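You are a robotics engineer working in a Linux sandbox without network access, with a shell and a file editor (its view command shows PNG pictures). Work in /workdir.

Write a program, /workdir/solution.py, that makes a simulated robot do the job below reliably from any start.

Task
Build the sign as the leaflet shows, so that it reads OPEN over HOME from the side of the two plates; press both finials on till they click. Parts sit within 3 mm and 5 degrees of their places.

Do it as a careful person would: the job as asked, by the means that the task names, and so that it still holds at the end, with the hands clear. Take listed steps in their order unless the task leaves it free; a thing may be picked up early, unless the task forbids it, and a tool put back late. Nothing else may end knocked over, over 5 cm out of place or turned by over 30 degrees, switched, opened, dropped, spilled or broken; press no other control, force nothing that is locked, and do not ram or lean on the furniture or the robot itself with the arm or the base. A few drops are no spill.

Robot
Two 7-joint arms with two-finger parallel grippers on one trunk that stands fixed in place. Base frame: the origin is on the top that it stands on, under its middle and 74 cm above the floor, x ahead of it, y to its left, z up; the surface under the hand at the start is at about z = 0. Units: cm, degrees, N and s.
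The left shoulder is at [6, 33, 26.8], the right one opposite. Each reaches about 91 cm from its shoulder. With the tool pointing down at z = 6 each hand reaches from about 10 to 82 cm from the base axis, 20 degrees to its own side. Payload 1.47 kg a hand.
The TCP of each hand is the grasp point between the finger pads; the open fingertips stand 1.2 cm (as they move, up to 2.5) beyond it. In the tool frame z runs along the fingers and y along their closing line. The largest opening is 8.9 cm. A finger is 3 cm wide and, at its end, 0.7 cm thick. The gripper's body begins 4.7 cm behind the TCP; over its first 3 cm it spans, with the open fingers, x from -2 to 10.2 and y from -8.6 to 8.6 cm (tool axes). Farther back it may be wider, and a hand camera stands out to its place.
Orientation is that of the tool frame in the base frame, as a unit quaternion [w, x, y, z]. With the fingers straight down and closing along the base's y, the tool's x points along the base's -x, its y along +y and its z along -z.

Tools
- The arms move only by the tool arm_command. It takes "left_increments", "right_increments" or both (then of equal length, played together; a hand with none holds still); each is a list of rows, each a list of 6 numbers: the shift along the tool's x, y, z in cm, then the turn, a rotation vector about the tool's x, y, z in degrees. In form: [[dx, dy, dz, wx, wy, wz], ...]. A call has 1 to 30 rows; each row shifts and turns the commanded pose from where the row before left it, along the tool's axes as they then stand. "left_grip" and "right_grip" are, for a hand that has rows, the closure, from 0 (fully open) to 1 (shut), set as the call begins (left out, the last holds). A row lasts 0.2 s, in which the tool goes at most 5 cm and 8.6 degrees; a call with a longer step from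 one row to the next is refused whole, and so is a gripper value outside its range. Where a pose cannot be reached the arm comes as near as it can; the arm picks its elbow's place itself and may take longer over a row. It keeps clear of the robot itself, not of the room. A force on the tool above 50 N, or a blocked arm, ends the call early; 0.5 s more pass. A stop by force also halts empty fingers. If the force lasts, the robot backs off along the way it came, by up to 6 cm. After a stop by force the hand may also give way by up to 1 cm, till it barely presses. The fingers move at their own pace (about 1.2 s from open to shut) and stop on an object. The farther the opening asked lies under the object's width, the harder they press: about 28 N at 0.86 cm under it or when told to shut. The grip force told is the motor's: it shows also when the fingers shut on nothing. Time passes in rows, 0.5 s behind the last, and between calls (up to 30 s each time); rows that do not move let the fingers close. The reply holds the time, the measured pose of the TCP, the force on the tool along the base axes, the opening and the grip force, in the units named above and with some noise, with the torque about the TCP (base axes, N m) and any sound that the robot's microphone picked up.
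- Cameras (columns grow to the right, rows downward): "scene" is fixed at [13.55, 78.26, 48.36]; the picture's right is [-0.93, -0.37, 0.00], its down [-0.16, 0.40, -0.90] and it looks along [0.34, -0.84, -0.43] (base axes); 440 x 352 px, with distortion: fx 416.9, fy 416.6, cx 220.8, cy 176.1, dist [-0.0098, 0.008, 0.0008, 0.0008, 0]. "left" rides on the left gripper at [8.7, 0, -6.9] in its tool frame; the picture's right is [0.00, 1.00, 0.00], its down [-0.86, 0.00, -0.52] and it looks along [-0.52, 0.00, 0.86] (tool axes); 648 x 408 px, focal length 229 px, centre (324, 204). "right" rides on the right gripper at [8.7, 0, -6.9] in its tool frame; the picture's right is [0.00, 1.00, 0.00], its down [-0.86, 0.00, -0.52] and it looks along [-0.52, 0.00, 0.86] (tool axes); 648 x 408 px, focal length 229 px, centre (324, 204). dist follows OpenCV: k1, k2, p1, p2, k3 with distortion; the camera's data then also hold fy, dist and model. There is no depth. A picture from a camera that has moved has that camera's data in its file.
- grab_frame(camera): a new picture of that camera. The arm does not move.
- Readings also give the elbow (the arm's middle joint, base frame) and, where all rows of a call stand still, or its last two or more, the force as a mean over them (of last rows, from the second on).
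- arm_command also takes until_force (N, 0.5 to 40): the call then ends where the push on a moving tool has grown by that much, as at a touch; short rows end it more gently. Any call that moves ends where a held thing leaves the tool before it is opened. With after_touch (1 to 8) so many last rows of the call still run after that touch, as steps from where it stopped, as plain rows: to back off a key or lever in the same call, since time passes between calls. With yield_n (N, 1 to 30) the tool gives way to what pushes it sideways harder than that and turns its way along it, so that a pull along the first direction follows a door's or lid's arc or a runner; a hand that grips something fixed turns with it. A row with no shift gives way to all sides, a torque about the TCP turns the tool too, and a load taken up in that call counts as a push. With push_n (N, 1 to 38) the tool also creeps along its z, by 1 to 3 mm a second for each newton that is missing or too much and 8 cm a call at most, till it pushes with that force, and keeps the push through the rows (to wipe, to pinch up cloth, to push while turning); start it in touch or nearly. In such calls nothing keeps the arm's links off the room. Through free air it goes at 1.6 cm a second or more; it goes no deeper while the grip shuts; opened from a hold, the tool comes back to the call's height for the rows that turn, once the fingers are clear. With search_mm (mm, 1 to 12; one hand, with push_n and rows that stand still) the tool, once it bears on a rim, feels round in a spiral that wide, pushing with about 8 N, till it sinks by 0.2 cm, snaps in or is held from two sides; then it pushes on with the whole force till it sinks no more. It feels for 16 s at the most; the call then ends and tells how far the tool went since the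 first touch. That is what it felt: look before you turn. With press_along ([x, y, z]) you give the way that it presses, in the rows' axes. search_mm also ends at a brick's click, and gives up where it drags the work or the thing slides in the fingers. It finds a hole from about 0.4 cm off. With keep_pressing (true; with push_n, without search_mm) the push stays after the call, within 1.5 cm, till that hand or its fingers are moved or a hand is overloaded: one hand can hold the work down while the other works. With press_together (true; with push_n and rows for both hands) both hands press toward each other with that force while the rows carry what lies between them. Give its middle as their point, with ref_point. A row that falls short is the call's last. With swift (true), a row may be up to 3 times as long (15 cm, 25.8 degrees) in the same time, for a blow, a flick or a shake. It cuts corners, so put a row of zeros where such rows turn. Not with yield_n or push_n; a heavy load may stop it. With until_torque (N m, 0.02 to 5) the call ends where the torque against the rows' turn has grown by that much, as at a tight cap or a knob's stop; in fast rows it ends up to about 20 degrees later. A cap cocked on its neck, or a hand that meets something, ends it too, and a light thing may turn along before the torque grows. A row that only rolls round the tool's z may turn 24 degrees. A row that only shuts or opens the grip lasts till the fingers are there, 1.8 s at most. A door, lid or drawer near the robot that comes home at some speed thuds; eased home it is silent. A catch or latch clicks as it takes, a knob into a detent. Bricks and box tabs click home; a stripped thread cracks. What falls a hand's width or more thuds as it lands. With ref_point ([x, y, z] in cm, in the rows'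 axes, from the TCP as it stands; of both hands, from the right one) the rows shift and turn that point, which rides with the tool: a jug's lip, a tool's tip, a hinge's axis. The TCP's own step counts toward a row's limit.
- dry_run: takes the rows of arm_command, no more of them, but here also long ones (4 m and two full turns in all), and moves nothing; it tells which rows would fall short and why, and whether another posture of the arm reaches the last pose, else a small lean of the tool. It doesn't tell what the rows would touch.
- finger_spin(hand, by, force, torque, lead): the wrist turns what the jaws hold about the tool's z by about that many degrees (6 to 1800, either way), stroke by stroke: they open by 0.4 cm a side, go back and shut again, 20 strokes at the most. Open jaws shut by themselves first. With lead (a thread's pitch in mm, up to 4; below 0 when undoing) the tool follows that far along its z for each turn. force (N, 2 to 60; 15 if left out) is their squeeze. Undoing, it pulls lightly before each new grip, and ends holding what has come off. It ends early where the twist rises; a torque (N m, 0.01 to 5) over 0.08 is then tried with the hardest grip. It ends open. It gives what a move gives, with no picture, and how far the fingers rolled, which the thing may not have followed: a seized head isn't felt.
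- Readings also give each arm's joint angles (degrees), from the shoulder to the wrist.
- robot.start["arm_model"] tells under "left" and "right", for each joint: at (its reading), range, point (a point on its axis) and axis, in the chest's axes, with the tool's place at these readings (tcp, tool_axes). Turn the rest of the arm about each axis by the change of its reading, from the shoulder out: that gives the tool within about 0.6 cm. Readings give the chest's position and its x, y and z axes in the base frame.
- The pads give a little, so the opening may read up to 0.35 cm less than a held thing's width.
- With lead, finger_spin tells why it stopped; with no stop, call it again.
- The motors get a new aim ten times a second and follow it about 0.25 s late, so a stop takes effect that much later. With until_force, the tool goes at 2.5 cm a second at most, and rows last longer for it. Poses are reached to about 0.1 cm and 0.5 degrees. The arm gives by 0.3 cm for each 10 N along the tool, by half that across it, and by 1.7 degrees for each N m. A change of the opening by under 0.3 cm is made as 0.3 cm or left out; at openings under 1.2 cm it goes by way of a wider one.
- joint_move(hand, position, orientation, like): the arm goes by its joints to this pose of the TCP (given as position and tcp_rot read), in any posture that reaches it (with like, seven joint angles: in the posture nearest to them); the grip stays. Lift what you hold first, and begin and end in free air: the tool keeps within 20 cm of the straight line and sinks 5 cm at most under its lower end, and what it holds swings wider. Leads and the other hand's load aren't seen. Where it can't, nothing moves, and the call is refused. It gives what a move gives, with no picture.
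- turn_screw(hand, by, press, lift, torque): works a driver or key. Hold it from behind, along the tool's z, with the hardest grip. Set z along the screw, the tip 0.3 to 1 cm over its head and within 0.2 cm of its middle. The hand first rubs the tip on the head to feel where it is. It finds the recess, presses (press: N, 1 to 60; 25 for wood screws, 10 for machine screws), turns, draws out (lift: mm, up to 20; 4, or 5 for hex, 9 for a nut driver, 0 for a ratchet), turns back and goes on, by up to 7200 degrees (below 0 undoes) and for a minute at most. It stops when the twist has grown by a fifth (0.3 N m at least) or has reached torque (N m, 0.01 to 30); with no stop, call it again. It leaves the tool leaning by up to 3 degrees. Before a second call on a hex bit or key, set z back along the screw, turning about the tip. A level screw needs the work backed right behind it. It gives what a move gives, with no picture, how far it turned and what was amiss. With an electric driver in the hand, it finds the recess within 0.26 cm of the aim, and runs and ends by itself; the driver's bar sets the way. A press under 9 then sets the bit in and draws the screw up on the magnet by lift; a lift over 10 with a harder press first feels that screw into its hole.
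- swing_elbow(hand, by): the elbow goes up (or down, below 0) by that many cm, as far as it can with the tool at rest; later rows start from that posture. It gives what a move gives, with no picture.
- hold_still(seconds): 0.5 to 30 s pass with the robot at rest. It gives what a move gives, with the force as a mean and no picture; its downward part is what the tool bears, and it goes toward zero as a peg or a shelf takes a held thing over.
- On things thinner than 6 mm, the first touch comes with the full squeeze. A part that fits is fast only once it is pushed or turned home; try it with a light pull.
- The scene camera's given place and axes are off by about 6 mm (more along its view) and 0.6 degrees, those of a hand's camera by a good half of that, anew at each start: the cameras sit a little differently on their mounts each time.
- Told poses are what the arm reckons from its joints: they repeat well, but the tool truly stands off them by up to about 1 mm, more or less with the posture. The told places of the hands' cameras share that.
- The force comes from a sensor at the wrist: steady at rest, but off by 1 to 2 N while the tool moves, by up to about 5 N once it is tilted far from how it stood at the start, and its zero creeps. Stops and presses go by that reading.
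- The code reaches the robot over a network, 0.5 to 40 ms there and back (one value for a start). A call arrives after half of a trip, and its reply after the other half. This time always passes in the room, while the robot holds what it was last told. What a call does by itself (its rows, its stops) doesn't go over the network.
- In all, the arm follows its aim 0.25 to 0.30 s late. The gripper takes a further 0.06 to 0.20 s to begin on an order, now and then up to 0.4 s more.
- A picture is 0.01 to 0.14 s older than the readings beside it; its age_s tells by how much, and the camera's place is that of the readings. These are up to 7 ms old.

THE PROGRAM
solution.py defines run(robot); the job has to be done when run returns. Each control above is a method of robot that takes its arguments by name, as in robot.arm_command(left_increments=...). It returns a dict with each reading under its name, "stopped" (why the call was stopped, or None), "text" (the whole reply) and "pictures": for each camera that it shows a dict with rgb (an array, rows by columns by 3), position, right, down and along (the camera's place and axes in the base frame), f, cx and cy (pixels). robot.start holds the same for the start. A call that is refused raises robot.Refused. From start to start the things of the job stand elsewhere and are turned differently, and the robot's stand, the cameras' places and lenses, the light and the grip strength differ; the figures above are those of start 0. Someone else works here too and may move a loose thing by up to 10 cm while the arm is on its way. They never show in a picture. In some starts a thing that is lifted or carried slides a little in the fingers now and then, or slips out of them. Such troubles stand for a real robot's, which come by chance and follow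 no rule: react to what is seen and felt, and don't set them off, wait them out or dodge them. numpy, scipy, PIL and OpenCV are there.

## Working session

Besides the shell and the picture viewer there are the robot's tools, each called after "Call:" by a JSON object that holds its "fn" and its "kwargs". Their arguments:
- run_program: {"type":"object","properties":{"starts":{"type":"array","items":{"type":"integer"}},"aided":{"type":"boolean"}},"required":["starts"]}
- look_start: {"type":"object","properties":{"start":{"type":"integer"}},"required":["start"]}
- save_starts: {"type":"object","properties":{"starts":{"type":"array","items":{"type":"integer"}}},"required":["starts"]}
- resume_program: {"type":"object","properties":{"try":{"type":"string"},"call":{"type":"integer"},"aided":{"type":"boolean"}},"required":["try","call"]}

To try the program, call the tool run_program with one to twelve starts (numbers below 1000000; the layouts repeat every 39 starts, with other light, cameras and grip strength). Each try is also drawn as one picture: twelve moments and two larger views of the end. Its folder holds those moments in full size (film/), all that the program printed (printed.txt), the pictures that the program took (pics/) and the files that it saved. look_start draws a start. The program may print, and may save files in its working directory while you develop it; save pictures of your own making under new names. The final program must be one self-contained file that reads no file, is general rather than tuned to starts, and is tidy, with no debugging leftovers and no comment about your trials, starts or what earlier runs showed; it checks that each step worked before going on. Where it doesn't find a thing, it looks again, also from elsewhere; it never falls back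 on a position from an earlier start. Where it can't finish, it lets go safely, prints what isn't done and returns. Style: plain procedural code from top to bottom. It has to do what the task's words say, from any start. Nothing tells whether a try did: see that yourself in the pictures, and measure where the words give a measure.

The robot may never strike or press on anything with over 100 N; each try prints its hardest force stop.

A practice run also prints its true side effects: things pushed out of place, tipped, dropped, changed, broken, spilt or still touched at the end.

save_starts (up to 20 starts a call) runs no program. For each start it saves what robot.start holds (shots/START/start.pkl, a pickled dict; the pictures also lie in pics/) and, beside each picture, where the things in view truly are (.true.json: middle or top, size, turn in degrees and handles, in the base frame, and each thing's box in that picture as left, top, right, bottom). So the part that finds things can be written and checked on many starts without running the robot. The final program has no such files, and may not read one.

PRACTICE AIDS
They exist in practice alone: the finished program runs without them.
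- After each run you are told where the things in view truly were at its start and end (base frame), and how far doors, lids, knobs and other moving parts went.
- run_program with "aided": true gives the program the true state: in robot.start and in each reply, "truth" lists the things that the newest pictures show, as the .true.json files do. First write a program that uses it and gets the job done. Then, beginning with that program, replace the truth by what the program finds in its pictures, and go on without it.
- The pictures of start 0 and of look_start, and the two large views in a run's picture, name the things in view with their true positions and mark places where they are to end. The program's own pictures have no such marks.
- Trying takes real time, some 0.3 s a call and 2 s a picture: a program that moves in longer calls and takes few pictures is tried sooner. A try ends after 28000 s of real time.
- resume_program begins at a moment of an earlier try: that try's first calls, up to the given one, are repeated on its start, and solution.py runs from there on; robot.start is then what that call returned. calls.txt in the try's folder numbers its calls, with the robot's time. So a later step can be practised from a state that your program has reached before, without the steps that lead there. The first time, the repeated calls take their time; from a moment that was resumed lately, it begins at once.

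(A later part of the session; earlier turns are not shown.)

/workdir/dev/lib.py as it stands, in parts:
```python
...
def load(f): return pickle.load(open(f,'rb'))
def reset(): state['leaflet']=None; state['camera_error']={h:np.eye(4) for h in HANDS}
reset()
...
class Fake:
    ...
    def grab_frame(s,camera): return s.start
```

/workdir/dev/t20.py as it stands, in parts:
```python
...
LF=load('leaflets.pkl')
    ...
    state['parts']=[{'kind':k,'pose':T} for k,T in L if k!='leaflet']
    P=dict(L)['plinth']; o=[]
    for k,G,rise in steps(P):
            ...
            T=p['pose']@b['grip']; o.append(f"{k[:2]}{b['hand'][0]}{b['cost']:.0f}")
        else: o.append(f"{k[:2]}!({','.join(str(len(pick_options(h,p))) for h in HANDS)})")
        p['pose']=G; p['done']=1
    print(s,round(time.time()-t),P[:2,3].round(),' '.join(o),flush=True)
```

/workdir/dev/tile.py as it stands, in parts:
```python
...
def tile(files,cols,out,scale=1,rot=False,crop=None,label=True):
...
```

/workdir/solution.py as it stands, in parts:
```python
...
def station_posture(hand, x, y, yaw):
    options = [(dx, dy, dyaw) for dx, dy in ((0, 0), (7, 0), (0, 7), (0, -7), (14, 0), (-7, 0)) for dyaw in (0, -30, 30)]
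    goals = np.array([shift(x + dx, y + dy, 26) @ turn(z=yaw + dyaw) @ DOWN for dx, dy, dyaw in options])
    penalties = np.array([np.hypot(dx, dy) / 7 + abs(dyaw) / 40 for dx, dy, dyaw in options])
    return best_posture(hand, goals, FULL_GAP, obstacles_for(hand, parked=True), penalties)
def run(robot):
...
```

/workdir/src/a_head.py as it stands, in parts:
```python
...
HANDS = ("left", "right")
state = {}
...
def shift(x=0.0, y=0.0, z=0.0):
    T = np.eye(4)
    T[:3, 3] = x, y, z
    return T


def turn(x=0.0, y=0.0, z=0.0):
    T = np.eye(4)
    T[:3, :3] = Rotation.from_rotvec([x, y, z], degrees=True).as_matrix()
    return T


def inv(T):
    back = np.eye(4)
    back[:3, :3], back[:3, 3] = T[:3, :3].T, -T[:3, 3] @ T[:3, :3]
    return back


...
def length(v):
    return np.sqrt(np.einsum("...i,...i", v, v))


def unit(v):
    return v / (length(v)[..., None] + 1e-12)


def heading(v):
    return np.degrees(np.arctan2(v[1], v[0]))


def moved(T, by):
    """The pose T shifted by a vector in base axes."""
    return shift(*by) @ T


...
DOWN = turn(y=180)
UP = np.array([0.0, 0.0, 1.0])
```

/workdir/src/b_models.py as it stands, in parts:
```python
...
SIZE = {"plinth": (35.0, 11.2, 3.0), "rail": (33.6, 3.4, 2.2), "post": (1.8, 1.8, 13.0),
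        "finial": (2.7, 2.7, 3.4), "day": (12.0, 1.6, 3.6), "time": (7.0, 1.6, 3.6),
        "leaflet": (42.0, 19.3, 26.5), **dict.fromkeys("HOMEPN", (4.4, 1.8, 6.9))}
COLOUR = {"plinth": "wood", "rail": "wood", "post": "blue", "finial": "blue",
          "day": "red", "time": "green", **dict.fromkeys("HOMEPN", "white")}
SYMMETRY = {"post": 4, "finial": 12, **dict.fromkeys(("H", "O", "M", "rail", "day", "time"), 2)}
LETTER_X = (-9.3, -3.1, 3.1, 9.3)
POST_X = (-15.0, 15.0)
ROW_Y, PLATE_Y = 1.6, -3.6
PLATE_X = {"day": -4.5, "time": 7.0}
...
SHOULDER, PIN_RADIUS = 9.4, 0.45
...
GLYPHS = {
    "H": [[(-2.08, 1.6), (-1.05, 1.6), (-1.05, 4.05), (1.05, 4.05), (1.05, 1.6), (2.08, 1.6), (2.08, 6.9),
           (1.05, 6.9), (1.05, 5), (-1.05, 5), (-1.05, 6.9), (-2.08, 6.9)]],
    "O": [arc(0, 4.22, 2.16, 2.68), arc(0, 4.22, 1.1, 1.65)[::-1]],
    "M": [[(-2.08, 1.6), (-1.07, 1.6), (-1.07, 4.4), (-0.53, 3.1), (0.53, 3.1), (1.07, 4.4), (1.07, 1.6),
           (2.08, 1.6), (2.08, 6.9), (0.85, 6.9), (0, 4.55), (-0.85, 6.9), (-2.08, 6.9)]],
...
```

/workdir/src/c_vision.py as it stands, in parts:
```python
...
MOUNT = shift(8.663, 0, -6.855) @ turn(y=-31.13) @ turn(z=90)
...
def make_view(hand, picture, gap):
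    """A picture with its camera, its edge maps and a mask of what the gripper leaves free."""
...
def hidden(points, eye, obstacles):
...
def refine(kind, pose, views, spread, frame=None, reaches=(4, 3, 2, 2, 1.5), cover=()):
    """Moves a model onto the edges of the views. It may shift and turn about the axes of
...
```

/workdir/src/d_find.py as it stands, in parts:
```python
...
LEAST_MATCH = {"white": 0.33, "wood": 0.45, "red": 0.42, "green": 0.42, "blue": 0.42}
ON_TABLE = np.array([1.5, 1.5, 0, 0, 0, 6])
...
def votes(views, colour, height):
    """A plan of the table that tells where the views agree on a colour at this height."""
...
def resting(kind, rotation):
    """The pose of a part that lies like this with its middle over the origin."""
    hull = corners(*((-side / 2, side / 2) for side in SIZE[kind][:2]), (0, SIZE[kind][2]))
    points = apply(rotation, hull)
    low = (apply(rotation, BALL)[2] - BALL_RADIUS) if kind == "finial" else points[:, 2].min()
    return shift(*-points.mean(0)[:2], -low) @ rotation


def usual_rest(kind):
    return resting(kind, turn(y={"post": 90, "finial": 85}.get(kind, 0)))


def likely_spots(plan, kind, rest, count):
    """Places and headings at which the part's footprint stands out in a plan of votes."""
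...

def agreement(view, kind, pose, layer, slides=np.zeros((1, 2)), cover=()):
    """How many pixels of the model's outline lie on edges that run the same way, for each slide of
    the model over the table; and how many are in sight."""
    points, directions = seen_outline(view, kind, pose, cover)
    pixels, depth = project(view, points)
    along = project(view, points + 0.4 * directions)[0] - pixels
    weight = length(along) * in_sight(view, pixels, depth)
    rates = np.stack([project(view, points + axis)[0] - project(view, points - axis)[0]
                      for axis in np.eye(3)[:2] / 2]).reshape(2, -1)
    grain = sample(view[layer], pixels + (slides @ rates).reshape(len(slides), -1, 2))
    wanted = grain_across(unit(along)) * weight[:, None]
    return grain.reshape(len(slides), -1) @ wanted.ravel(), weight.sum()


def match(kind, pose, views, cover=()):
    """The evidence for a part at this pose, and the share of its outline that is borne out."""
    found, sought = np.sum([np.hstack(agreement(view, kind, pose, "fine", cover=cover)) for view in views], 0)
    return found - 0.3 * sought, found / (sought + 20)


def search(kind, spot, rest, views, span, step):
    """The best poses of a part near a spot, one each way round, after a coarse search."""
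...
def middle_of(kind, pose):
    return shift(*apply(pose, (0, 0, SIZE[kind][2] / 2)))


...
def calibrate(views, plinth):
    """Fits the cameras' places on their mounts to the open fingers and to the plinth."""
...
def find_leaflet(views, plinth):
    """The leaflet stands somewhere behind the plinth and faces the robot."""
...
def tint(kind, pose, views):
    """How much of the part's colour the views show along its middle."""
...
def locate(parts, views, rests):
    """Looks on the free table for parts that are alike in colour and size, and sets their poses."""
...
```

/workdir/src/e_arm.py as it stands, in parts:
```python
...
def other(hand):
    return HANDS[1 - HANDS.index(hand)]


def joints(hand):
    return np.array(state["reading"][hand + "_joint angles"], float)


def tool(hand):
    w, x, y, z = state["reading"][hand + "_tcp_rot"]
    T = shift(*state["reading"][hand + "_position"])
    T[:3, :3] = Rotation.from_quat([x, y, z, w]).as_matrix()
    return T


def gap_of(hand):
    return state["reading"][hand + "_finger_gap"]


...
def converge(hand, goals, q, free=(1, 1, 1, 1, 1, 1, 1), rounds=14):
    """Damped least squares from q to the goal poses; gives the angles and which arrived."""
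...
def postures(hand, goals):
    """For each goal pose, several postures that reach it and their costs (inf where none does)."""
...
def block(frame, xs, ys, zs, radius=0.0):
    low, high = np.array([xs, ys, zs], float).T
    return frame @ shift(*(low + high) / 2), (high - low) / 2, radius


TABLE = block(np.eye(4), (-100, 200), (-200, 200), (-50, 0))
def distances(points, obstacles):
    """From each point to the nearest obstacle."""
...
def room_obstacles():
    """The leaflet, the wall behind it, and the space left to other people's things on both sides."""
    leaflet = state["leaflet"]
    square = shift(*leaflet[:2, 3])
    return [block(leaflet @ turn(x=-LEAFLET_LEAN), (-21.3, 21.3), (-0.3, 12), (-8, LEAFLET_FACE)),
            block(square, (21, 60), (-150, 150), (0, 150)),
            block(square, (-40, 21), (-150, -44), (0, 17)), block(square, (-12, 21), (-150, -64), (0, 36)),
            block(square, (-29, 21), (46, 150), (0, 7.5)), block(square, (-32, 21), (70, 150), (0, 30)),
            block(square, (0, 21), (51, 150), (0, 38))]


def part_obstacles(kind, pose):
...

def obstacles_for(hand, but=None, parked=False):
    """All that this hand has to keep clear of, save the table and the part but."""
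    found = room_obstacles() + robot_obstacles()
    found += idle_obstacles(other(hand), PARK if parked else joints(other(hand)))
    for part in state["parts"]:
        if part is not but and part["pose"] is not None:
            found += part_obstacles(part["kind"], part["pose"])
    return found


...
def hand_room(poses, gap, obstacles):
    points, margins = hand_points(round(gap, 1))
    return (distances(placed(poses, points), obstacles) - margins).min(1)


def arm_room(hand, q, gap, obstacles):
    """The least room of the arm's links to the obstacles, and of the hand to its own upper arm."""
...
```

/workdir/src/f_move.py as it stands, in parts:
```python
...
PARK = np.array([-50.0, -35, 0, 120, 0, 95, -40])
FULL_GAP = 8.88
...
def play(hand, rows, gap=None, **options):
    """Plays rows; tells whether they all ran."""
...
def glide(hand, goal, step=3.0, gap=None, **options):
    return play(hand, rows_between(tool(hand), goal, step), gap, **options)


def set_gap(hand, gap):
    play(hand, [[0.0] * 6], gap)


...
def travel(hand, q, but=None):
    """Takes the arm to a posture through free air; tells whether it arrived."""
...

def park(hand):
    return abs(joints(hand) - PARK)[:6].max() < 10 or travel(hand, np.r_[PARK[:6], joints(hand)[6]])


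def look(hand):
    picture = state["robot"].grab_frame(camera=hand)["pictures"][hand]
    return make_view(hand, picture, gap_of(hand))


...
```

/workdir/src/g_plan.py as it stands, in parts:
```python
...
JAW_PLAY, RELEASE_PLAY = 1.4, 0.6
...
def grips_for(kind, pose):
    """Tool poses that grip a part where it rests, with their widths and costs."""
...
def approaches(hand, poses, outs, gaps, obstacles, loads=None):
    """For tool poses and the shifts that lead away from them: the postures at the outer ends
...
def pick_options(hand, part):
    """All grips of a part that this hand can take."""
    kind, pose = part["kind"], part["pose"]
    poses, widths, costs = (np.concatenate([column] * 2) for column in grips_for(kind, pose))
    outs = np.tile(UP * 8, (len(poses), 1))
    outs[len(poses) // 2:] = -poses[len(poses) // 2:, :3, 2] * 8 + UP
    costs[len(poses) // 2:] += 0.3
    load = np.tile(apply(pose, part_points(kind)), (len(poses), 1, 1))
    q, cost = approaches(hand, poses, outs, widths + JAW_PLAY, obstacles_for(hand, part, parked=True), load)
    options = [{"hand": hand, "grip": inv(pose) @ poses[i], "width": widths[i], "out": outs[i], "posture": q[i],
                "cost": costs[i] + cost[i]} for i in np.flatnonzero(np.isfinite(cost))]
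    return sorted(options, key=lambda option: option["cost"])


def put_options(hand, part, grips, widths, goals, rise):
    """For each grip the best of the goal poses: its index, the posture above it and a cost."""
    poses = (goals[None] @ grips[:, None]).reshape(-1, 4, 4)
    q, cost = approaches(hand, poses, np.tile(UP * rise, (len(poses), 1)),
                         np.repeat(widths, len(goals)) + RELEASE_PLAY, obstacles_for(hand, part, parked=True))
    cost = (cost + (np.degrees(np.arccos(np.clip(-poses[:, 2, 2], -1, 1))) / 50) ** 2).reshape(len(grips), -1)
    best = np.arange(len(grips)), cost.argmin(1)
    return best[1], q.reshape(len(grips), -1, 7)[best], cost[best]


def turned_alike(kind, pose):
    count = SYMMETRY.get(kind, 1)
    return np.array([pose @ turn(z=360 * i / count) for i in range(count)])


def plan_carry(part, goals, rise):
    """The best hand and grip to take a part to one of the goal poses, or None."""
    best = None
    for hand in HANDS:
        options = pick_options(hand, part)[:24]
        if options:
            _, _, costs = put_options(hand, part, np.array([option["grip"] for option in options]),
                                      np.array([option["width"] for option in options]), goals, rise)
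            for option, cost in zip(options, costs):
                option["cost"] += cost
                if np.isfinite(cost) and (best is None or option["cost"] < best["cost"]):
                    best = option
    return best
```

```bash
cd /workdir; python3 - <<'E'
import re
def sub(f,a,b):
    s=open(f).read(); assert s.count(a)==1,(f,a,s.count(a)); open(f,'w').write(s.replace(a,b))
sub('src/e_arm.py','''    T[:3, :3] = Rotation.from_quat([x, y, z, w]).as_matrix()
    return T
''','''    T[:3, :3] = Rotation.from_quat([x, y, z, w]).as_matrix()
    return moved(T, state["bias"][hand])
''')
sub('src/e_arm.py','''    leaflet = state["leaflet"]
    square = shift(*leaflet[:2, 3])
''','''    leaflet, (right, left) = state["leaflet"], state["sides"]
    if leaflet is None:
        return [block(np.eye(4), (20, 150), (-150, 150), (0, 26))]
    square = shift(*leaflet[:2, 3])
''')
sub('src/e_arm.py','(-150, -44), (0, 17)','(-150, right), (0, 17)')
sub('src/e_arm.py','(46, 150), (0, 7.5)','(left, 150), (0, 7.5)')
s=open('src/f_move.py').read()
i=s.index('def look(hand)')
s=s[:i]+'''def withdraw(hand, distance=7.0):
    """Draws the hand out from among the parts by the freest straight way."""
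    start, obstacles, choices = tool(hand), obstacles_for(hand) + [TABLE], []
    for share in np.linspace(0, 1, 5):
        out = unit(share * UP - (1 - share) * start[:3, 2]) * distance
        poses = np.array([moved(start, k * out) for k in (0.1, 0.2, 0.35, 0.5, 0.75, 1)])
        q, arrived = converge(hand, poses, np.tile(joints(hand), (len(poses), 1)))
        room = np.minimum(hand_room(poses, gap_of(hand), obstacles), arm_room(hand, q, gap_of(hand), obstacles))
        choices.append((min(room.min(), 0.3) * 10 + room[-1] - 5 * (~arrived).sum(), poses[-1]))
    return glide(hand, max(choices, key=lambda choice: choice[0])[1], 1.5)


def look(hand):
    view = make_view(hand, state["robot"].grab_frame(camera=hand)["pictures"][hand], gap_of(hand))
    state["bias"][hand] = state["bias"][hand] + view["tool"][:3, 3] - tool(hand)[:3, 3]
    return view


def viewpoint(point, azimuth, height, lean, turns):
    """The hand and posture from which a camera best sees a point from about this side."""
    options = np.array([(a, b, c) for a in turns for b in (0, 15, 30) for c in (0, 7, 14)], float)
    goals = np.array([shift(*point) @ turn(z=azimuth + a) @ turn(y=-lean - b) @ shift(z=height + c) @ DOWN
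                      for a, b, c in options])
    penalties = np.c_[abs((options[:, 0] + 90) % 180 - 90), options[:, 1:]] @ (1 / 40, 1 / 20, 1 / 7)
    best = None, None, np.inf
    for hand in HANDS:
        obstacles = obstacles_for(hand, parked=True)
        blocking = [box for box in obstacles if distances(point[None], [box])[0] > 0.2]
        blocked = hidden((goals @ MOUNT)[:, :3, 3], point, blocking)
        room = np.where(hand_room(goals, FULL_GAP, obstacles + [TABLE]) > 2, 0, np.inf)
        q, cost = postures(hand, goals)
        q, cost = q.reshape(-1, 7), (cost + (penalties + 3 * blocked + room)[:, None]).ravel()
        cost += np.where(arm_room(hand, q, FULL_GAP, obstacles + [TABLE]) > 2, 0, np.inf)
        cost += 0.5 * ((hand == "left") != (point[1] > 0))
        if cost.min() < best[2]:
            best = hand, q[cost.argmin()], cost.min()
    return best[:2]


def visit(viewpoints):
    """Takes a picture from each of the viewpoints that can be reached."""
    views = []
    for hand in sorted(HANDS, key=parked):
        stops = [q for which, q in viewpoints if which == hand]
        if stops and park(other(hand)):
            set_gap(hand, FULL_GAP)
            while stops:
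                if travel(hand, stops.pop(np.argmin([abs(q - joints(hand)).max() for q in stops]))):
                    views.append(look(hand))
    return views
'''
s=s.replace('''def park(hand):
    return abs(joints(hand) - PARK)[:6].max() < 10 or travel(''','''def parked(hand):
    return abs(joints(hand) - PARK)[:6].max() < 10


def park(hand):
    return parked(hand) or travel(''')
s=s.replace('''    play(hand, [[0.0] * 6], gap)
''','''    if abs(gap_of(hand) - gap) > 0.2:
        play(hand, [[0.0] * 6], gap)
''')
s=s.replace('obstacles_for(hand, parked=True)','obstacles_for(hand, alone=True)')
open('src/f_move.py','w').write(s)
sub('src/e_arm.py','def obstacles_for(hand, but=None, parked=False)','def obstacles_for(hand, but=None, alone=False)')
sub('src/e_arm.py','PARK if parked else','PARK if alone else')
s=open('src/g_plan.py').read().replace('parked=True','alone=True')
i=s.index('def put_options')
s=s[:i]+'''def put_options(hand, part, grips, widths, goals, rise):
    """For each grip the best of the goal poses: its index, the posture above it and a cost."""
    poses = (goals[None] @ grips[:, None]).reshape(-1, 4, 4)
    q, cost = approaches(hand, poses, np.tile(UP * rise, (len(poses), 1)),
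                         np.repeat(widths, len(goals)) + RELEASE_PLAY, obstacles_for(hand, part, alone=True))
    cost = cost.reshape(len(grips), -1)
    best = np.arange(len(grips)), cost.argmin(1)
    return best[1], q.reshape(len(grips), -1, 7)[best], cost[best]


def turned_alike(kind, pose):
    count = SYMMETRY.get(kind, 1)
    return np.array([pose @ turn(z=360 * i / count) for i in range(count)])


def plan_carry(part, goals, rise):
    """The best hand and grip to take a part to one of the goal poses, or None."""
    best = None
    for hand in HANDS:
        options = pick_options(hand, part)
        for option in options:
            lean = np.degrees(np.arccos(np.clip(-(goals[0] @ option["grip"])[2, 2], -1, 1)))
            option["cost"] += (lean / 40) ** 2 + 0.4 * parked(hand)
        options.sort(key=lambda option: option["cost"])
        for i in range(0, len(options), 8):
            batch = options[i:i + 8]
            if best and batch[0]["cost"] + 0.5 > best["cost"]:
                break
            _, _, costs = put_options(hand, part, np.array([option["grip"] for option in batch]),
                                      np.array([option["width"] for option in batch]), goals, rise)
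            for option, cost in zip(batch, costs):
                option["cost"] += cost
                if np.isfinite(cost) and (best is None or option["cost"] < best["cost"]):
                    best = option
    return best
'''
open('src/g_plan.py','w').write(s)
sub('dev/lib.py',"def reset(): state['leaflet']=None;","def reset(): state['sides']=[-44,46]; state['bias']={h:np.zeros(3) for h in HANDS}; state['leaflet']=None;")
sub('dev/t20.py',"    P=dict(L)['plinth']; o=[]","    P=dict(L)['plinth']; o=[]; ys=[middle_of(p['kind'],p['pose'])[1,3]-LF[s][1,3] for p in state['parts']]; state['sides']=[min(-44,min(ys)-7),max(46,max(ys)+5)]")
E
cd dev; export OMP_NUM_THREADS=1 OPENBLAS_NUM_THREADS=1; python3 t20.py $(seq 0 19) > /tmp/a.txt 2>&1 & python3 t20.py $(seq 20 38) > /tmp/b.txt 2>&1; wait; cat /tmp/a.txt /tmp/b.txt
```

```text
0 18 [38. -3.] Hl0 Ol0 Ml0 El0 por4 por6 ral2 fir6 fi!(8,2) Or0 Pl0 Er0 Nl0 dal3 tir6
1 21 [ 39. -16.] Hl0 Ol0 Mr0 El0 por6 po!(0,23) ral0 fir9 fi!(0,10) Ol0 Pl0 El0 Nr0 dal5 tir3
2 28 [40.  6.] Hl0 Or0 Ml1 El0 por4 por9 rar0 fir7 fil14 Or0 Pl0 El1 Nl1 dar4 til3
3 22 [32.  1.] Hr0 Or0 Ml0 El0 por5 pol10 ral0 fil6 fil7 Or0 Pl0 El1 Nl0 dar3 til3
4 21 [39. -2.] Hl0 Ol0 Ml0 Er0 por4 por4 ral0 fir7 fir10 Ol1 Pl0 Er1 Nl0 dal3 til3
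5 24 [34. -2.] Hl0 Ol0 Ml0 Er0 por5 por6 ral0 fil7 fir7 Or11 Pl0 El1 Nr0 dar6 til3
6 29 [ 38. -11.] Hl0 Ol0 Mr0 El0 por4 por5 ral0 fir7 fir7 Ol0 Pl0 El1 Nr0 dal4 til4
7 21 [ 40. -11.] Hl0 Ol0 Ml0 El0 por4 por5 ral0 fir8 fir10 Or0 Pl0 El8 Nr0 dar4 tir6
8 21 [44.  0.] Hr0 Or0 Ml0 El0 por4 por4 ral0 fil6 fir7 Ol1 Pl0 Er1 Nl0 dal3 til5
9 17 [39. -3.] Hl0 Ol0 Ml0 El0 por4 por4 rar0 fir7 fir14 Ol0 Pl0 El0 Nl0 dal3 tir7
10 18 [ 39. -11.] Hl0 Ol0 Ml0 El0 por4 por5 ral2 fir12 fi!(0,4) Or2 Pl0 El0 Nl0 dar6 til3
11 22 [ 39. -13.] Hr0 Ol0 Ml0 El0 por4 por9 ral0 fir9 fil13 Ol0 Pr0 El0 Nl0 dar3 til4
12 22 [37. -3.] Hl0 Or0 Ml0 El0 por4 po!(0,0) ral0 fir7 fil11 Or0 Pr0 El0 Nr0 dal3 til3
13 25 [ 39. -13.] Hl0 Ol0 Ml0 El0 por12 po!(14,47) ral0 fil6 fil13 Ol0 Pl0 El0 Nl0 dal3 til3
14 22 [ 38. -16.] Hl0 Ol0 Ml0 Er0 por5 po!(7,46) ral0 fir7 fi!(0,0) Ol0 Pl0 El0 Nr0 til3
15 22 [41. -4.] Hr0 Ol0 Ml0 El0 por4 por8 ral0 fir7 fir12 Ol0 Pr0 El0 Nl0 dal3 tir4
16 20 [38. -1.] Hl4 Or0 Mr0 Er0 por4 por4 ral0 fil9 fir9 Ol0 Pl0 El0 dal3 til4
17 18 [38. -5.] Hl0 Ol0 Ml0 El0 por3 por4 ral0 fir8 fi!(2,2) Ol0 Pl0 El0 Nl0 dal6 tir5
18 21 [39. -3.] Hr0 Ol0 Ml0 El0 por8 po!(32,46) ral0 fir7 fir7 Ol0 Pr0 El0 Nl0 dar7 til3
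19 21 [ 37. -25.] Hl0 Ol0 Mr0 Er0 por7 po!(0,45) ral1 fir7 fir7 Ol0 Pl0 El0 Nl0 dar5 tir8
20 20 [ 40. -33.] Hr0 Ol0 Mr0 Er0 por4 por4 rar4 fir6 fi!(0,0) Ol0 Pl1 Er0 Nr0 dar5 tir4
21 21 [ 39. -43.] Hl0 Or0 Mr8 Er0 por8 po!(0,57) rar0 fir7 fir13 Ol1 Pr1 Er2 Nr0 dar5 tir4
22 23 [ 30. -41.] Hl0 Ol0 Mr1 Er3 por8 por12 rar4 fir6 fir9 Ol0 Pr0 Er11 Nr0 dar7 tir5
23 20 [36.  2.] Hl0 Ol0 Mr0 El4 por4 pol6 ral0 fir7 fir9 Ol0 Pl0 E!(1,1) Nl1 dal5 til3
24 21 [36.  3.] Hl2 Ol0 Ml0 Er0 por4 pol5 ral0 fir6 fil7 Or1 Pr0 El5 Nr0 dar4 tir3
25 23 [ 38. -14.] Hl0 Or0 Mr0 El0 por4 por4 ral2 fir7 fil12 Ol0 Pl0 Er1 Nl0 dar4 tir4
26 29 [38. -4.] Hl0 Ol0 Ml0 El0 por4 por5 ral0 fir7 fir8 Or2 Pr0 El0 Nl0 dal5 til3
27 25 [39. -2.] Hl0 Ol0 Mr0 El0 po!(31,46) por13 ral0 fil6 fir7 Ol0 Pr0 El0 Nl0 tir3
28 23 [ 37. -36.] Hl0 Ol0 Mr1 Er0 por4 po!(0,37) ral1 fir7 fir10 Ol0 Pr0 El3 Nr0 dar6 tir5
29 21 [38.  4.] Hl0 Ol0 Ml0 El0 por4 por4 ral0 fir7 fir7 Ol1 Pr0 Er0 Nl0 dar3 til3
30 24 [42. -6.] Hl0 Ol0 Ml2 El0 por5 por8 ral2 fir7 fir7 Or1 Pl0 El0 Nl0 dal3 til3
31 22 [37. -3.] Hl0 Ol0 Mr0 El0 por4 por5 ral0 fil7 fil9 Ol0 Pl0 El0 Nr1 dal7 tir3
32 24 [38. -5.] Hr0 Ol0 Mr0 El0 por4 por6 ral0 fil7 fir9 Ol0 Pr2 Er1 Nl0 dal4 til3
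33 24 [39. -3.] Hl0 Ol0 Ml1 Er0 por4 por5 ral1 fil7 fir12 Ol0 Pl0 El0 Nl0 dal4 til3
34 20 [40. -4.] Hl0 Ol0 Mr0 El0 por8 po!(28,48) ral0 fil6 fir8 Ol0 Pr0 Er0 Nl0 dar4 til5
35 22 [38. -8.] Hl0 Or0 Ml0 El0 por4 po!(19,48) ral0 fir7 fir10 Ol0 Pr0 El1 Nl0 dal3 til3
36 22 [40. -7.] Hl0 Or0 Mr0 El0 por4 por5 ral0 fil7 fir9 Ol0 Pl0 El0 Nl0 dar6 tir3
37 25 [38. -1.] Hl0 Or0 Mr0 El0 por4 por4 ral0 fil7 fil8 Or0 Pl0 El0 Nl0 dal4 til3
38 22 [37. -0.] Hl0 Ol0 Ml0 El0 por4 por7 ral1 fir7 fir12 Ol0 Pl0 El0 Nl0 dal4 til3
```

```bash
cd /workdir; python3 - <<'E'
s=open('src/g_plan.py').read()
s=s.replace('''            lean = np.degrees(np.arccos(np.clip(-(goals[0] @ option["grip"])[2, 2], -1, 1)))
            option["cost"] += (lean / 40) ** 2 + 0.4 * parked(hand)
''','''            option["cost"] += lean_cost(goals[0] @ option["grip"]) + 0.4 * parked(hand)
''')
s=s.replace('''def plan_carry(''','''def lean_cost(poses):
    return (np.degrees(np.arccos(np.clip(-poses[..., 2, 2], -1, 1))) / 40) ** 2


def plan_carry(''')
s+='''

def open_places(part):
    """Poses in which a part can be put down in the open, away from the sign."""
    plinth = state["parts"][0]["pose"]
    cells = np.dstack([GROUND, np.full(GROUND.shape[:2], 1.5)])[::4, ::4].reshape(-1, 3)
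    offsets = cells - state["leaflet"][:3, 3]
    cells = cells[(cells[:, 0] > 14) & (offsets[:, 0] < -4) & (offsets[:, 1] > -28) & (offsets[:, 1] < 40)]
    room = distances(cells, obstacles_for("left", part, alone=True)) - max(SIZE[part["kind"]]) / 2
    room = np.minimum(room, distances(cells, part_obstacles("plinth", plinth)) - 4)
    worth, places = np.minimum(room, 6) - length(cells - plinth[:3, 3]) / 30, []
    while len(places) < 8 * 12 and room[worth.argmax()] > 0.5 and np.isfinite(worth.max()):
        cell = cells[worth.argmax()]
        places += [shift(*cell[:2]) @ turn(z=yaw) @ usual_rest(part["kind"]) for yaw in range(0, 360, 30)]
        worth[length(cells - cell) < 9] = -np.inf
    return np.array(places)


def stopovers(part, goals, rise):
    """The places on the table from which a part is best carried on to one of the goal poses."""
    places, rest = open_places(part), usual_rest(part["kind"])
    grips, widths, costs = grips_for(part["kind"], rest)
    grips, onward = inv(rest) @ grips, np.full(len(places), np.inf)
    costs = costs + lean_cost(goals[0] @ grips)
    likely = np.argsort(costs)[:14]
    for hand in HANDS if len(places) else ():
        totals = costs[likely] + put_options(hand, part, grips[likely], widths[likely], goals, rise)[2]
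        for total, i in sorted(zip(totals, likely))[:2]:
            if np.isfinite(total):
                _, picks = approaches(hand, places @ grips[i], np.tile(UP * 8, (len(places), 1)),
                                      np.full(len(places), widths[i] + JAW_PLAY), obstacles_for(hand, part, alone=True))
                onward = np.minimum(onward, total + picks)
    best = np.argsort(onward)[:24]
    return places[best[onward[best] < onward.min(initial=99) + 3]]
'''
open('src/g_plan.py','w').write(s)
s=open('dev/t20.py').read()
s=s.replace("""        else: o.append(f"{k[:2]}!({','.join(str(len(pick_options(h,p))) for h in HANDS)})")
""","""        else: o.append(f"{k[:2]}!({','.join(str(len(pick_options(h,p))) for h in HANDS)})")
        if not b or b['cost']>10:
            t1=time.time(); W=stopovers(p,turned_alike(k,G),rise); b1=plan_carry(p,W,4) if len(W) else None
            if b1:
                i=put_options(b1['hand'],p,b1['grip'][None],np.array([b1['width']]),W,4)[0][0]; p['pose']=W[i]; b2=plan_carry(p,turned_alike(k,G),rise)
                o[-1]+=f"[{b1['hand'][0]}{b1['cost']:.0f}>{b2['hand'][0]+str(round(b2['cost'])) if b2 else 'NO'} {time.time()-t1:.0f}s]"
            else: o[-1]+=f'[NO {len(W)}]'
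""").replace("' '.join(o),","' '.join(x for x in o if '[' in x),")
open('dev/t20.py','w').write(s)
E
cd dev; export OMP_NUM_THREADS=1 OPENBLAS_NUM_THREADS=1; python3 t20.py $(seq 0 19) > /tmp/a.txt 2>&1 & python3 t20.py $(seq 20 38) > /tmp/b.txt 2>&1; wait; cat /tmp/a.txt /tmp/b.txt
```

```text
Still running in the background as job /tmp/bash_jobs.1000/b1d7e9b35846 (pid 3263).
```

```bash
cd /workdir; cat > src/h_look.py <<'E'


# ---------------------------------------------------------------- looking round

# Places over the table, from the plinth, and the ways in which the camera faces there.
STATIONS = ((12, 32, 180), (12, 26, 60), (-2, 40, 110), (-16, 32, 160), (-14, 16, -110), (8, 8, 130),
            (-18, -4, 180), (10, -4, -60), (12, -26, -130), (-2, -30, -70), (-16, -24, -160), (-16, -8, -70))
GROUPS = (["rail"], ["day"], ["time"], ["post"], ["finial"], list(GLYPHS))


def find_plinth():
    """Finds the plinth and the leaflet behind it, from the start or else from high above."""
    plinth = state["parts"][0]
    views = [make_view(hand, state["reading"]["pictures"][hand], gap_of(hand)) for hand in HANDS]
    for y in (0, -35, 30, None):
        finds = [find for spot in likely_spots(votes(views, "wood", 3.0), "plinth", np.eye(4), 3)
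                 for find in search("plinth", spot, np.eye(4), views, 2.0, 0.4) if find["match"][1] > 0.45]
        if finds:
            pose = max(finds, key=lambda find: find["match"][0])["pose"]
            leaflet, share = find_leaflet(views, pose)
            if share > 0.35:
                plinth["pose"], state["leaflet"] = pose, leaflet
                return True
        if y is not None:
            views += visit([viewpoint(np.array([32.0, y, 0]), 0, 32, 0, (0, -30, 30))])
    return False


def tour(stations, middle, height):
    return visit([viewpoint(middle * (1, 1, 0) + (x, y, 0), azimuth, height, 0, (0, -30, 30))
                  for x, y, azimuth in stations])


def face_on(part):
    pose = part["pose"]
    return viewpoint(middle_of(part["kind"], pose)[:3, 3], heading(pose[:3, 1]), 13, 15, (0, -25, 25, 180, 155, 205))


def lost():
    return [part for part in state["parts"] if part["pose"] is None]


def identify(views, fallen):
    """Finds the lost parts in these views; letters that are in doubt get a look at their faces."""
    for kinds in GROUPS:
        parts = [part for part in lost() if part["kind"] in kinds]
        if parts:
            rests = rests_of(parts[0]["kind"]) if fallen else [usual_rest(parts[0]["kind"])]
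            locate(parts, views, rests)
            doubtful = [part for part in parts if part["kind"] in GLYPHS and part["pose"] is not None and not part["sure"]]
            if doubtful:
                views += visit([face_on(part) for part in doubtful])
                for part in doubtful:
                    part["pose"] = None
                locate([part for part in lost() if part["kind"] in kinds], views, rests)
    for part in state["parts"]:
        if part["pose"] is not None:
            y = middle_of(part["kind"], part["pose"])[1, 3] - state["leaflet"][1, 3]
            state["sides"] = min(state["sides"][0], y - 7), max(state["sides"][1], y + 5)
    return not lost()


def look_all_over(views, fallen):
    """Tours the table, from other sides each time, till all parts are found."""
    for turn_by, nearer in ((0, 0), (100, 8), (-100, 3)):
        stations = [(x - nearer, y, azimuth + turn_by) for x, y, azimuth in STATIONS]
        views += tour(stations, state["parts"][0]["pose"][:3, 3], 26)
        if not state["calibrated"] and {view["hand"] for view in views} == set(HANDS):
            calibrate(views, state["parts"][0])
            state["calibrated"] = True
        if identify(views, fallen):
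            return True
    return False


def find_again(part, near, fallen):
    """Looks for a part that isn't where it was: first round that place, then all over."""
    part["pose"] = None
    views = tour([(0, 0, azimuth) for azimuth in (0, 90, 180, 270)], near, 22)
    return identify(views, fallen) or look_all_over(views, True)


def rests_of(kind):
    """The ways in which a part can come to lie."""
    turns = [turn(y=90), np.eye(4)] if kind == "post" else [turn(y=85), np.eye(4)] if kind == "finial" else [
        np.eye(4), turn(x=90), turn(x=-90)]
    return [resting(kind, rotation) for rotation in turns]


def cover_for(part):
    """What may hide a part's edges."""
    return [box for each in state["parts"] if each is not part and each["pose"] is not None
            for box in part_obstacles(each["kind"], each["pose"])]


def still_there(part, view):
    """Refines a loose part's pose in a new view; tells whether it shows there."""
    kind, cover = part["kind"], cover_for(part)
    pose = refine(kind, part["pose"], [view], ON_TABLE / 3, middle_of(kind, part["pose"]), cover=cover)
    there = match(kind, pose, [view], cover)[1] > LEAST_MATCH[COLOUR[kind]] and tint(kind, pose, [view]) > 0.4
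    if there:
        part["pose"] = pose
    return there


IN_HAND = np.array([0.2, 0.03, 0.1, 0.3, 1.5, 0.3])
SLID = np.array([0.6, 0.03, 0.6, 0.3, 8.0, 0.3])


def see_held(hand, view):
    """Where the held part is in the hand. It may have slid or swung between the pads."""
    kind, expected = state["held"][hand]
    pads = view["tool"] @ shift(z=1.5)
    pose = refine(kind, view["tool"] @ expected, [view], IN_HAND, pads)
    slides, tried = np.mgrid[-2:2.01:0.2, -2:2.01:0.2].reshape(2, -1).T, []
    for angle in np.arange(-8, 9) * 26 / max(SIZE[kind]):
        swung = pads @ turn(y=angle) @ inv(pads) @ view["tool"] @ expected
        found, sought = agreement(view, kind, swung, "coarse", slides, axes=pads[:3, [0, 2]].T)
        tried.append((found.max() - 0.15 * sought, moved(swung, pads[:3, [0, 2]] @ slides[found.argmax()])))
    rival = refine(kind, max(tried, key=lambda entry: entry[0])[1], [view], SLID, pads)
    (evidence, share), (rival_evidence, rival_share) = match(kind, pose, [view]), match(kind, rival, [view])
    if rival_share > share + 0.08 and rival_evidence > evidence:
        pose = rival
        state["held"][hand] = kind, inv(view["tool"]) @ pose
    return inv(view["tool"]) @ pose


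def see_base(base, view, cover):
    """The pose of the plinth or the rail as this view shows it, or None."""
    cover = cover + cover_for(base)
    if base["kind"] == "plinth":
        cover = [box for box in cover if box[0][2, 3] > 3.2 or box[1].max() < 16]
    pose = refine(base["kind"], base["pose"], [view], np.array([0.5, 0.5, 0.15, 0.15, 0.15, 1.0]), cover=cover,
                  reaches=(5, 3, 2, 2, 1.5))
    return pose if match(base["kind"], pose, [view], cover)[1] > 0.35 else None


def note_base(base, pose):
    """Keeps a base's new place, level and at its old height, and moves all that sits on it."""
    base["pose"] = shift(*pose[:2, 3], base["pose"][2, 3]) @ turn(z=heading(pose[:3, 0]))
    if "base" in base:
        base["seat"] = inv(base["base"]["pose"]) @ base["pose"]
    for part in state["seated"]:
        part["pose"] = part["base"]["pose"] @ part["seat"]
E
cat > src/i_job.py <<'E'


# ---------------------------------------------------------------- handling parts

def holding(hand, width):
    return abs(gap_of(hand) - width) < 0.6 and state["reading"][hand + "_grasp_force"] > 5


def squared(in_hand):
    """A part's pose in the hand once the pads have centred it and turned it flat against them."""
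    axis = in_hand[:3, abs(in_hand[1, :3]).argmax()]
    spin = np.degrees(np.cross(axis * np.sign(axis[1]), (0, 1, 0)))
    pose = shift(*in_hand[:3, 3]) @ turn(*spin) @ shift(*-in_hand[:3, 3]) @ in_hand
    return pose


def take(part, plan):
    """Grips a part and lifts it; tells whether it is in the hand."""
    hand, kind = plan["hand"], part["kind"]
    if not park(other(hand)):
        return False
    set_gap(hand, plan["width"] + JAW_PLAY)
    if not travel(hand, plan["posture"]):
        return False
    for share in (0.45, 0):
        if not still_there(part, look(hand)):
            withdraw(hand)
            find_again(part, part["pose"][:3, 3], False)
            return False
        goal = part["pose"] @ plan["grip"]
        if not glide(hand, moved(goal, share * plan["out"]), 1.2, **({} if share else {"until_force": 6})):
            withdraw(hand)
            find_again(part, part["pose"][:3, 3], True)
            return False
    play(hand, [[0.0] * 6], 0)
    start = tool(hand)
    state["held"][hand] = kind, inv(moved(part["pose"] @ plan["grip"], UP * (start[2, 3] - goal[2, 3]))) @ part["pose"]
    part["pose"] = None
    if holding(hand, plan["width"]) and glide(hand, moved(start, plan["out"]), 1.5) and holding(hand, plan["width"]):
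        see_held(hand, look(hand))
        return True
    drop_out(part, plan)
    return False


def drop_out(part, plan):
    """After a part has left the hand: opens it and looks for the part."""
    hand = plan["hand"]
    state["held"][hand] = None
    near = tool(hand)[:3, 3]
    set_gap(hand, plan["width"] + RELEASE_PLAY)
    withdraw(hand)
    find_again(part, near, True)


def bring(part, plan, goals, rise):
    """Carries the held part to above one of the goal poses; gives that pose, or None."""
    hand = plan["hand"]
    grip = inv(state["held"][hand][1])
    (index,), (posture,), (cost,) = put_options(hand, part, grip[None], np.array([plan["width"]]), goals, rise)
    if np.isfinite(cost) and travel(hand, posture) and holding(hand, plan["width"]):
        return goals[index]
    return None


def let_go(part, plan, pose):
    hand = plan["hand"]
    set_gap(hand, plan["width"] + RELEASE_PLAY)
    state["held"][hand], part["pose"] = None, pose
    withdraw(hand)


def put_down(part, plan, places):
    """Sets the held part down at one of these places."""
    hand = plan["hand"]
    place = bring(part, plan, places, 4)
    if place is None:
        return False
    goal = place @ inv(see_held(hand, look(hand)))
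    glide(hand, moved(goal, 0.7 * UP), 1.2)
    glide(hand, moved(goal, -0.4 * UP), 0.2, until_force=3)
    let_go(part, plan, place)
    return True


def aim(hand, step, seat):
    """The tool pose that seats the held part, as a new picture shows the part and its base."""
    view = look(hand)
    in_hand = see_held(hand, view)
    base = see_base(step["base"], view, part_obstacles(step["kind"], view["tool"] @ in_hand))
    if base is None:
        return None
    note_base(step["base"], base)
    return base @ seat @ inv(in_hand)


def above_seat(hand, goal):
    return tool(hand)[2, 3] - goal[2, 3]


def feel_in(hand, step, seat):
    """Lowers the held part into its seat; tells whether it got there."""
    depth = step["depth"]
    for height in (1.3, 0.4, 0.12):
        goal = aim(hand, step, seat)
        if goal is None:
            return False
        glide(hand, moved(goal, (depth + height) * UP), 0.5)
    glide(hand, moved(goal, -0.4 * UP), 0.2, until_force=5)
    if above_seat(hand, goal) > depth - 0.4:
        play(hand, [[0.0] * 6] * 2, push_n=8, search_mm=3, press_along=(-tool(hand)[2, :3]).tolist())
    return above_seat(hand, goal) < depth - 0.4


def insert(part, plan, step):
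    hand = plan["hand"]
    goal = bring(part, plan, step_goals(step), step["depth"] + 2.5)
    if goal is None:
        return False
    seat = inv(step["base"]["pose"]) @ goal
    for _ in range(3):
        if feel_in(hand, step, seat):
            part.update(base=step["base"], seat=seat)
            state["seated"].append(part)
            let_go(part, plan, step["base"]["pose"] @ seat)
            look(hand)
            return True
        glide(hand, moved(tool(hand), 1.5 * UP), 0.8)
    return False


# ---------------------------------------------------------------- the job

def leaflet_steps():
    """For each step: the part, the base that takes it, its seat there and how deep it goes in."""
    plinth, rail = state["parts"][:2]
    row = shift(0, ROW_Y, SIZE["plinth"][2])
    top = shift(z=SIZE["rail"][2])
    pin = SIZE["post"][2] - SHOULDER
    steps = [(kind, plinth, row @ shift(x, 0, -SLOT_DEPTH), SLOT_DEPTH) for kind, x in zip("HOME", LETTER_X)]
    steps += [("post", plinth, row @ shift(x, 0, -POST_DEPTH), POST_DEPTH) for x in POST_X]
    steps += [("rail", plinth, row @ shift(z=SHOULDER - POST_DEPTH), pin)]
    steps += [("finial", rail, top @ shift(x), pin - top[2, 3]) for x in POST_X]
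    steps += [(kind, rail, top @ shift(x, 0, -SLOT_DEPTH), SLOT_DEPTH) for kind, x in zip("OPEN", LETTER_X)]
    steps += [(kind, plinth, shift(x, PLATE_Y, 2.7) @ turn(x=17), 0.5) for kind, x in PLATE_X.items()]
    return [dict(zip(("kind", "base", "seat", "depth"), step)) for step in steps]


def step_goals(step):
    return turned_alike(step["kind"], step["base"]["pose"] @ step["seat"])


def build(step):
    """Does one step of the leaflet; tells whether it is done."""
    rise = step["depth"] + 2.5
    for _ in range(6):
        if lost():
            return False
        parts = [part for part in state["parts"] if part["kind"] == step["kind"] and "seat" not in part]
        plan, part = min(((plan_carry(part, step_goals(step), rise), part) for part in parts),
                         key=lambda pair: pair[0]["cost"] if pair[0] else np.inf)
        if plan is None or plan["cost"] > 11:
            places = stopovers(part, step_goals(step), rise)
            leg = plan_carry(part, places, 4) if len(places) else None
            if leg:
                if take(part, leg) and not put_down(part, leg, places):
                    return False
                continue
        if plan is None:
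            return False
        if take(part, plan):
            return insert(part, plan, step)
    return False


def run(robot):
    kinds = ["plinth", "rail", "day", "time", "post", "post", "finial", "finial", *"HOMEOPEN"]
    state.update(robot=robot, reading=robot.start, arm_model=robot.start["arm_model"],
                 chest=np.array(robot.start["chest position"]), leaflet=None, sides=(-44, 46), calibrated=False,
                 parts=[{"kind": kind, "pose": None} for kind in kinds], seated=[], held={},
                 camera_error=dict.fromkeys(HANDS, np.eye(4)), bias=dict.fromkeys(HANDS, np.zeros(3)))
    if not (find_plinth() and look_all_over([], False)):
        print("not found:", [part["kind"] for part in lost()])
        return
    for step in leaflet_steps():
        if not build(step):
            print("not done:", step["kind"])
            break
    for hand in HANDS:
        park(hand)
E
python3 - <<'E'
def sub(f,a,b):
    s=open(f).read(); assert s.count(a)==1,(f,a,s.count(a)); open(f,'w').write(s.replace(a,b))
sub('/workdir/src/d_find.py','slides=np.zeros((1, 2)), cover=()):','slides=np.zeros((1, 2)), cover=(), axes=np.eye(3)[:2]):')
sub('/workdir/src/d_find.py','for axis in np.eye(3)[:2] / 2]','for axis in axes / 2]')
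sub('/workdir/src/d_find.py','''    the model over the table; and''','''    the model along two axes; and''')
E
cat /tmp/a.txt /tmp/b.txt
```

```text
0 34 [38. -3.] fi!(8,2)[NO 24]
1 47 [ 39. -16.] po!(0,23)[NO 21] fi!(0,10)[NO 21]
2 40 [40.  6.] fil14[NO 24]
3 34 [32.  1.] 
4 30 [39. -2.] 
5 38 [34. -2.] Or11[l10>l0 9s]
6 32 [ 38. -11.] 
7 31 [ 40. -11.] fir10[NO 24]
8 26 [44.  0.] 
9 29 [39. -3.] fir14[NO 24]
10 26 [ 39. -11.] fir12[NO 24] fi!(0,4)[NO 24]
11 30 [ 39. -13.] fil13[NO 24]
12 46 [37. -3.] po!(0,0)[NO 24] fil11[NO 24]
13 55 [ 39. -13.] por12[NO 17] po!(14,47)[NO 13] fil13[NO 19]
14 40 [ 38. -16.] po!(7,46)[NO 24] fi!(0,0)[NO 24]
15 32 [41. -4.] fir12[NO 24]
16 18 [38. -1.] 
17 23 [38. -5.] fi!(2,2)[NO 24]
20 31 [ 40. -33.] fi!(0,0)[NO 24]
21 49 [ 39. -43.] po!(0,57)[NO 24] fir13[NO 24]
22 46 [ 30. -41.] por12[NO 24] Er11[l8>r0 6s]
23 38 [36.  2.] E!(1,1)[l11>l0 9s]
24 32 [36.  3.] 
25 35 [ 38. -14.] fil12[NO 24]
26 33 [38. -4.] 
27 61 [39. -2.] po!(31,46)[NO 24] por13[NO 24]
28 31 [ 37. -36.] po!(0,37)[NO 24]
29 19 [38.  4.] 
30 24 [42. -6.] 
31 30 [37. -3.] 
32 31 [38. -5.] 
33 37 [39. -3.] fir12[NO 24]
34 39 [40. -4.] po!(28,48)[NO 24]
35 41 [38. -8.] po!(19,48)[NO 24]
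36 23 [40. -7.] 
37 24 [38. -1.] 
```

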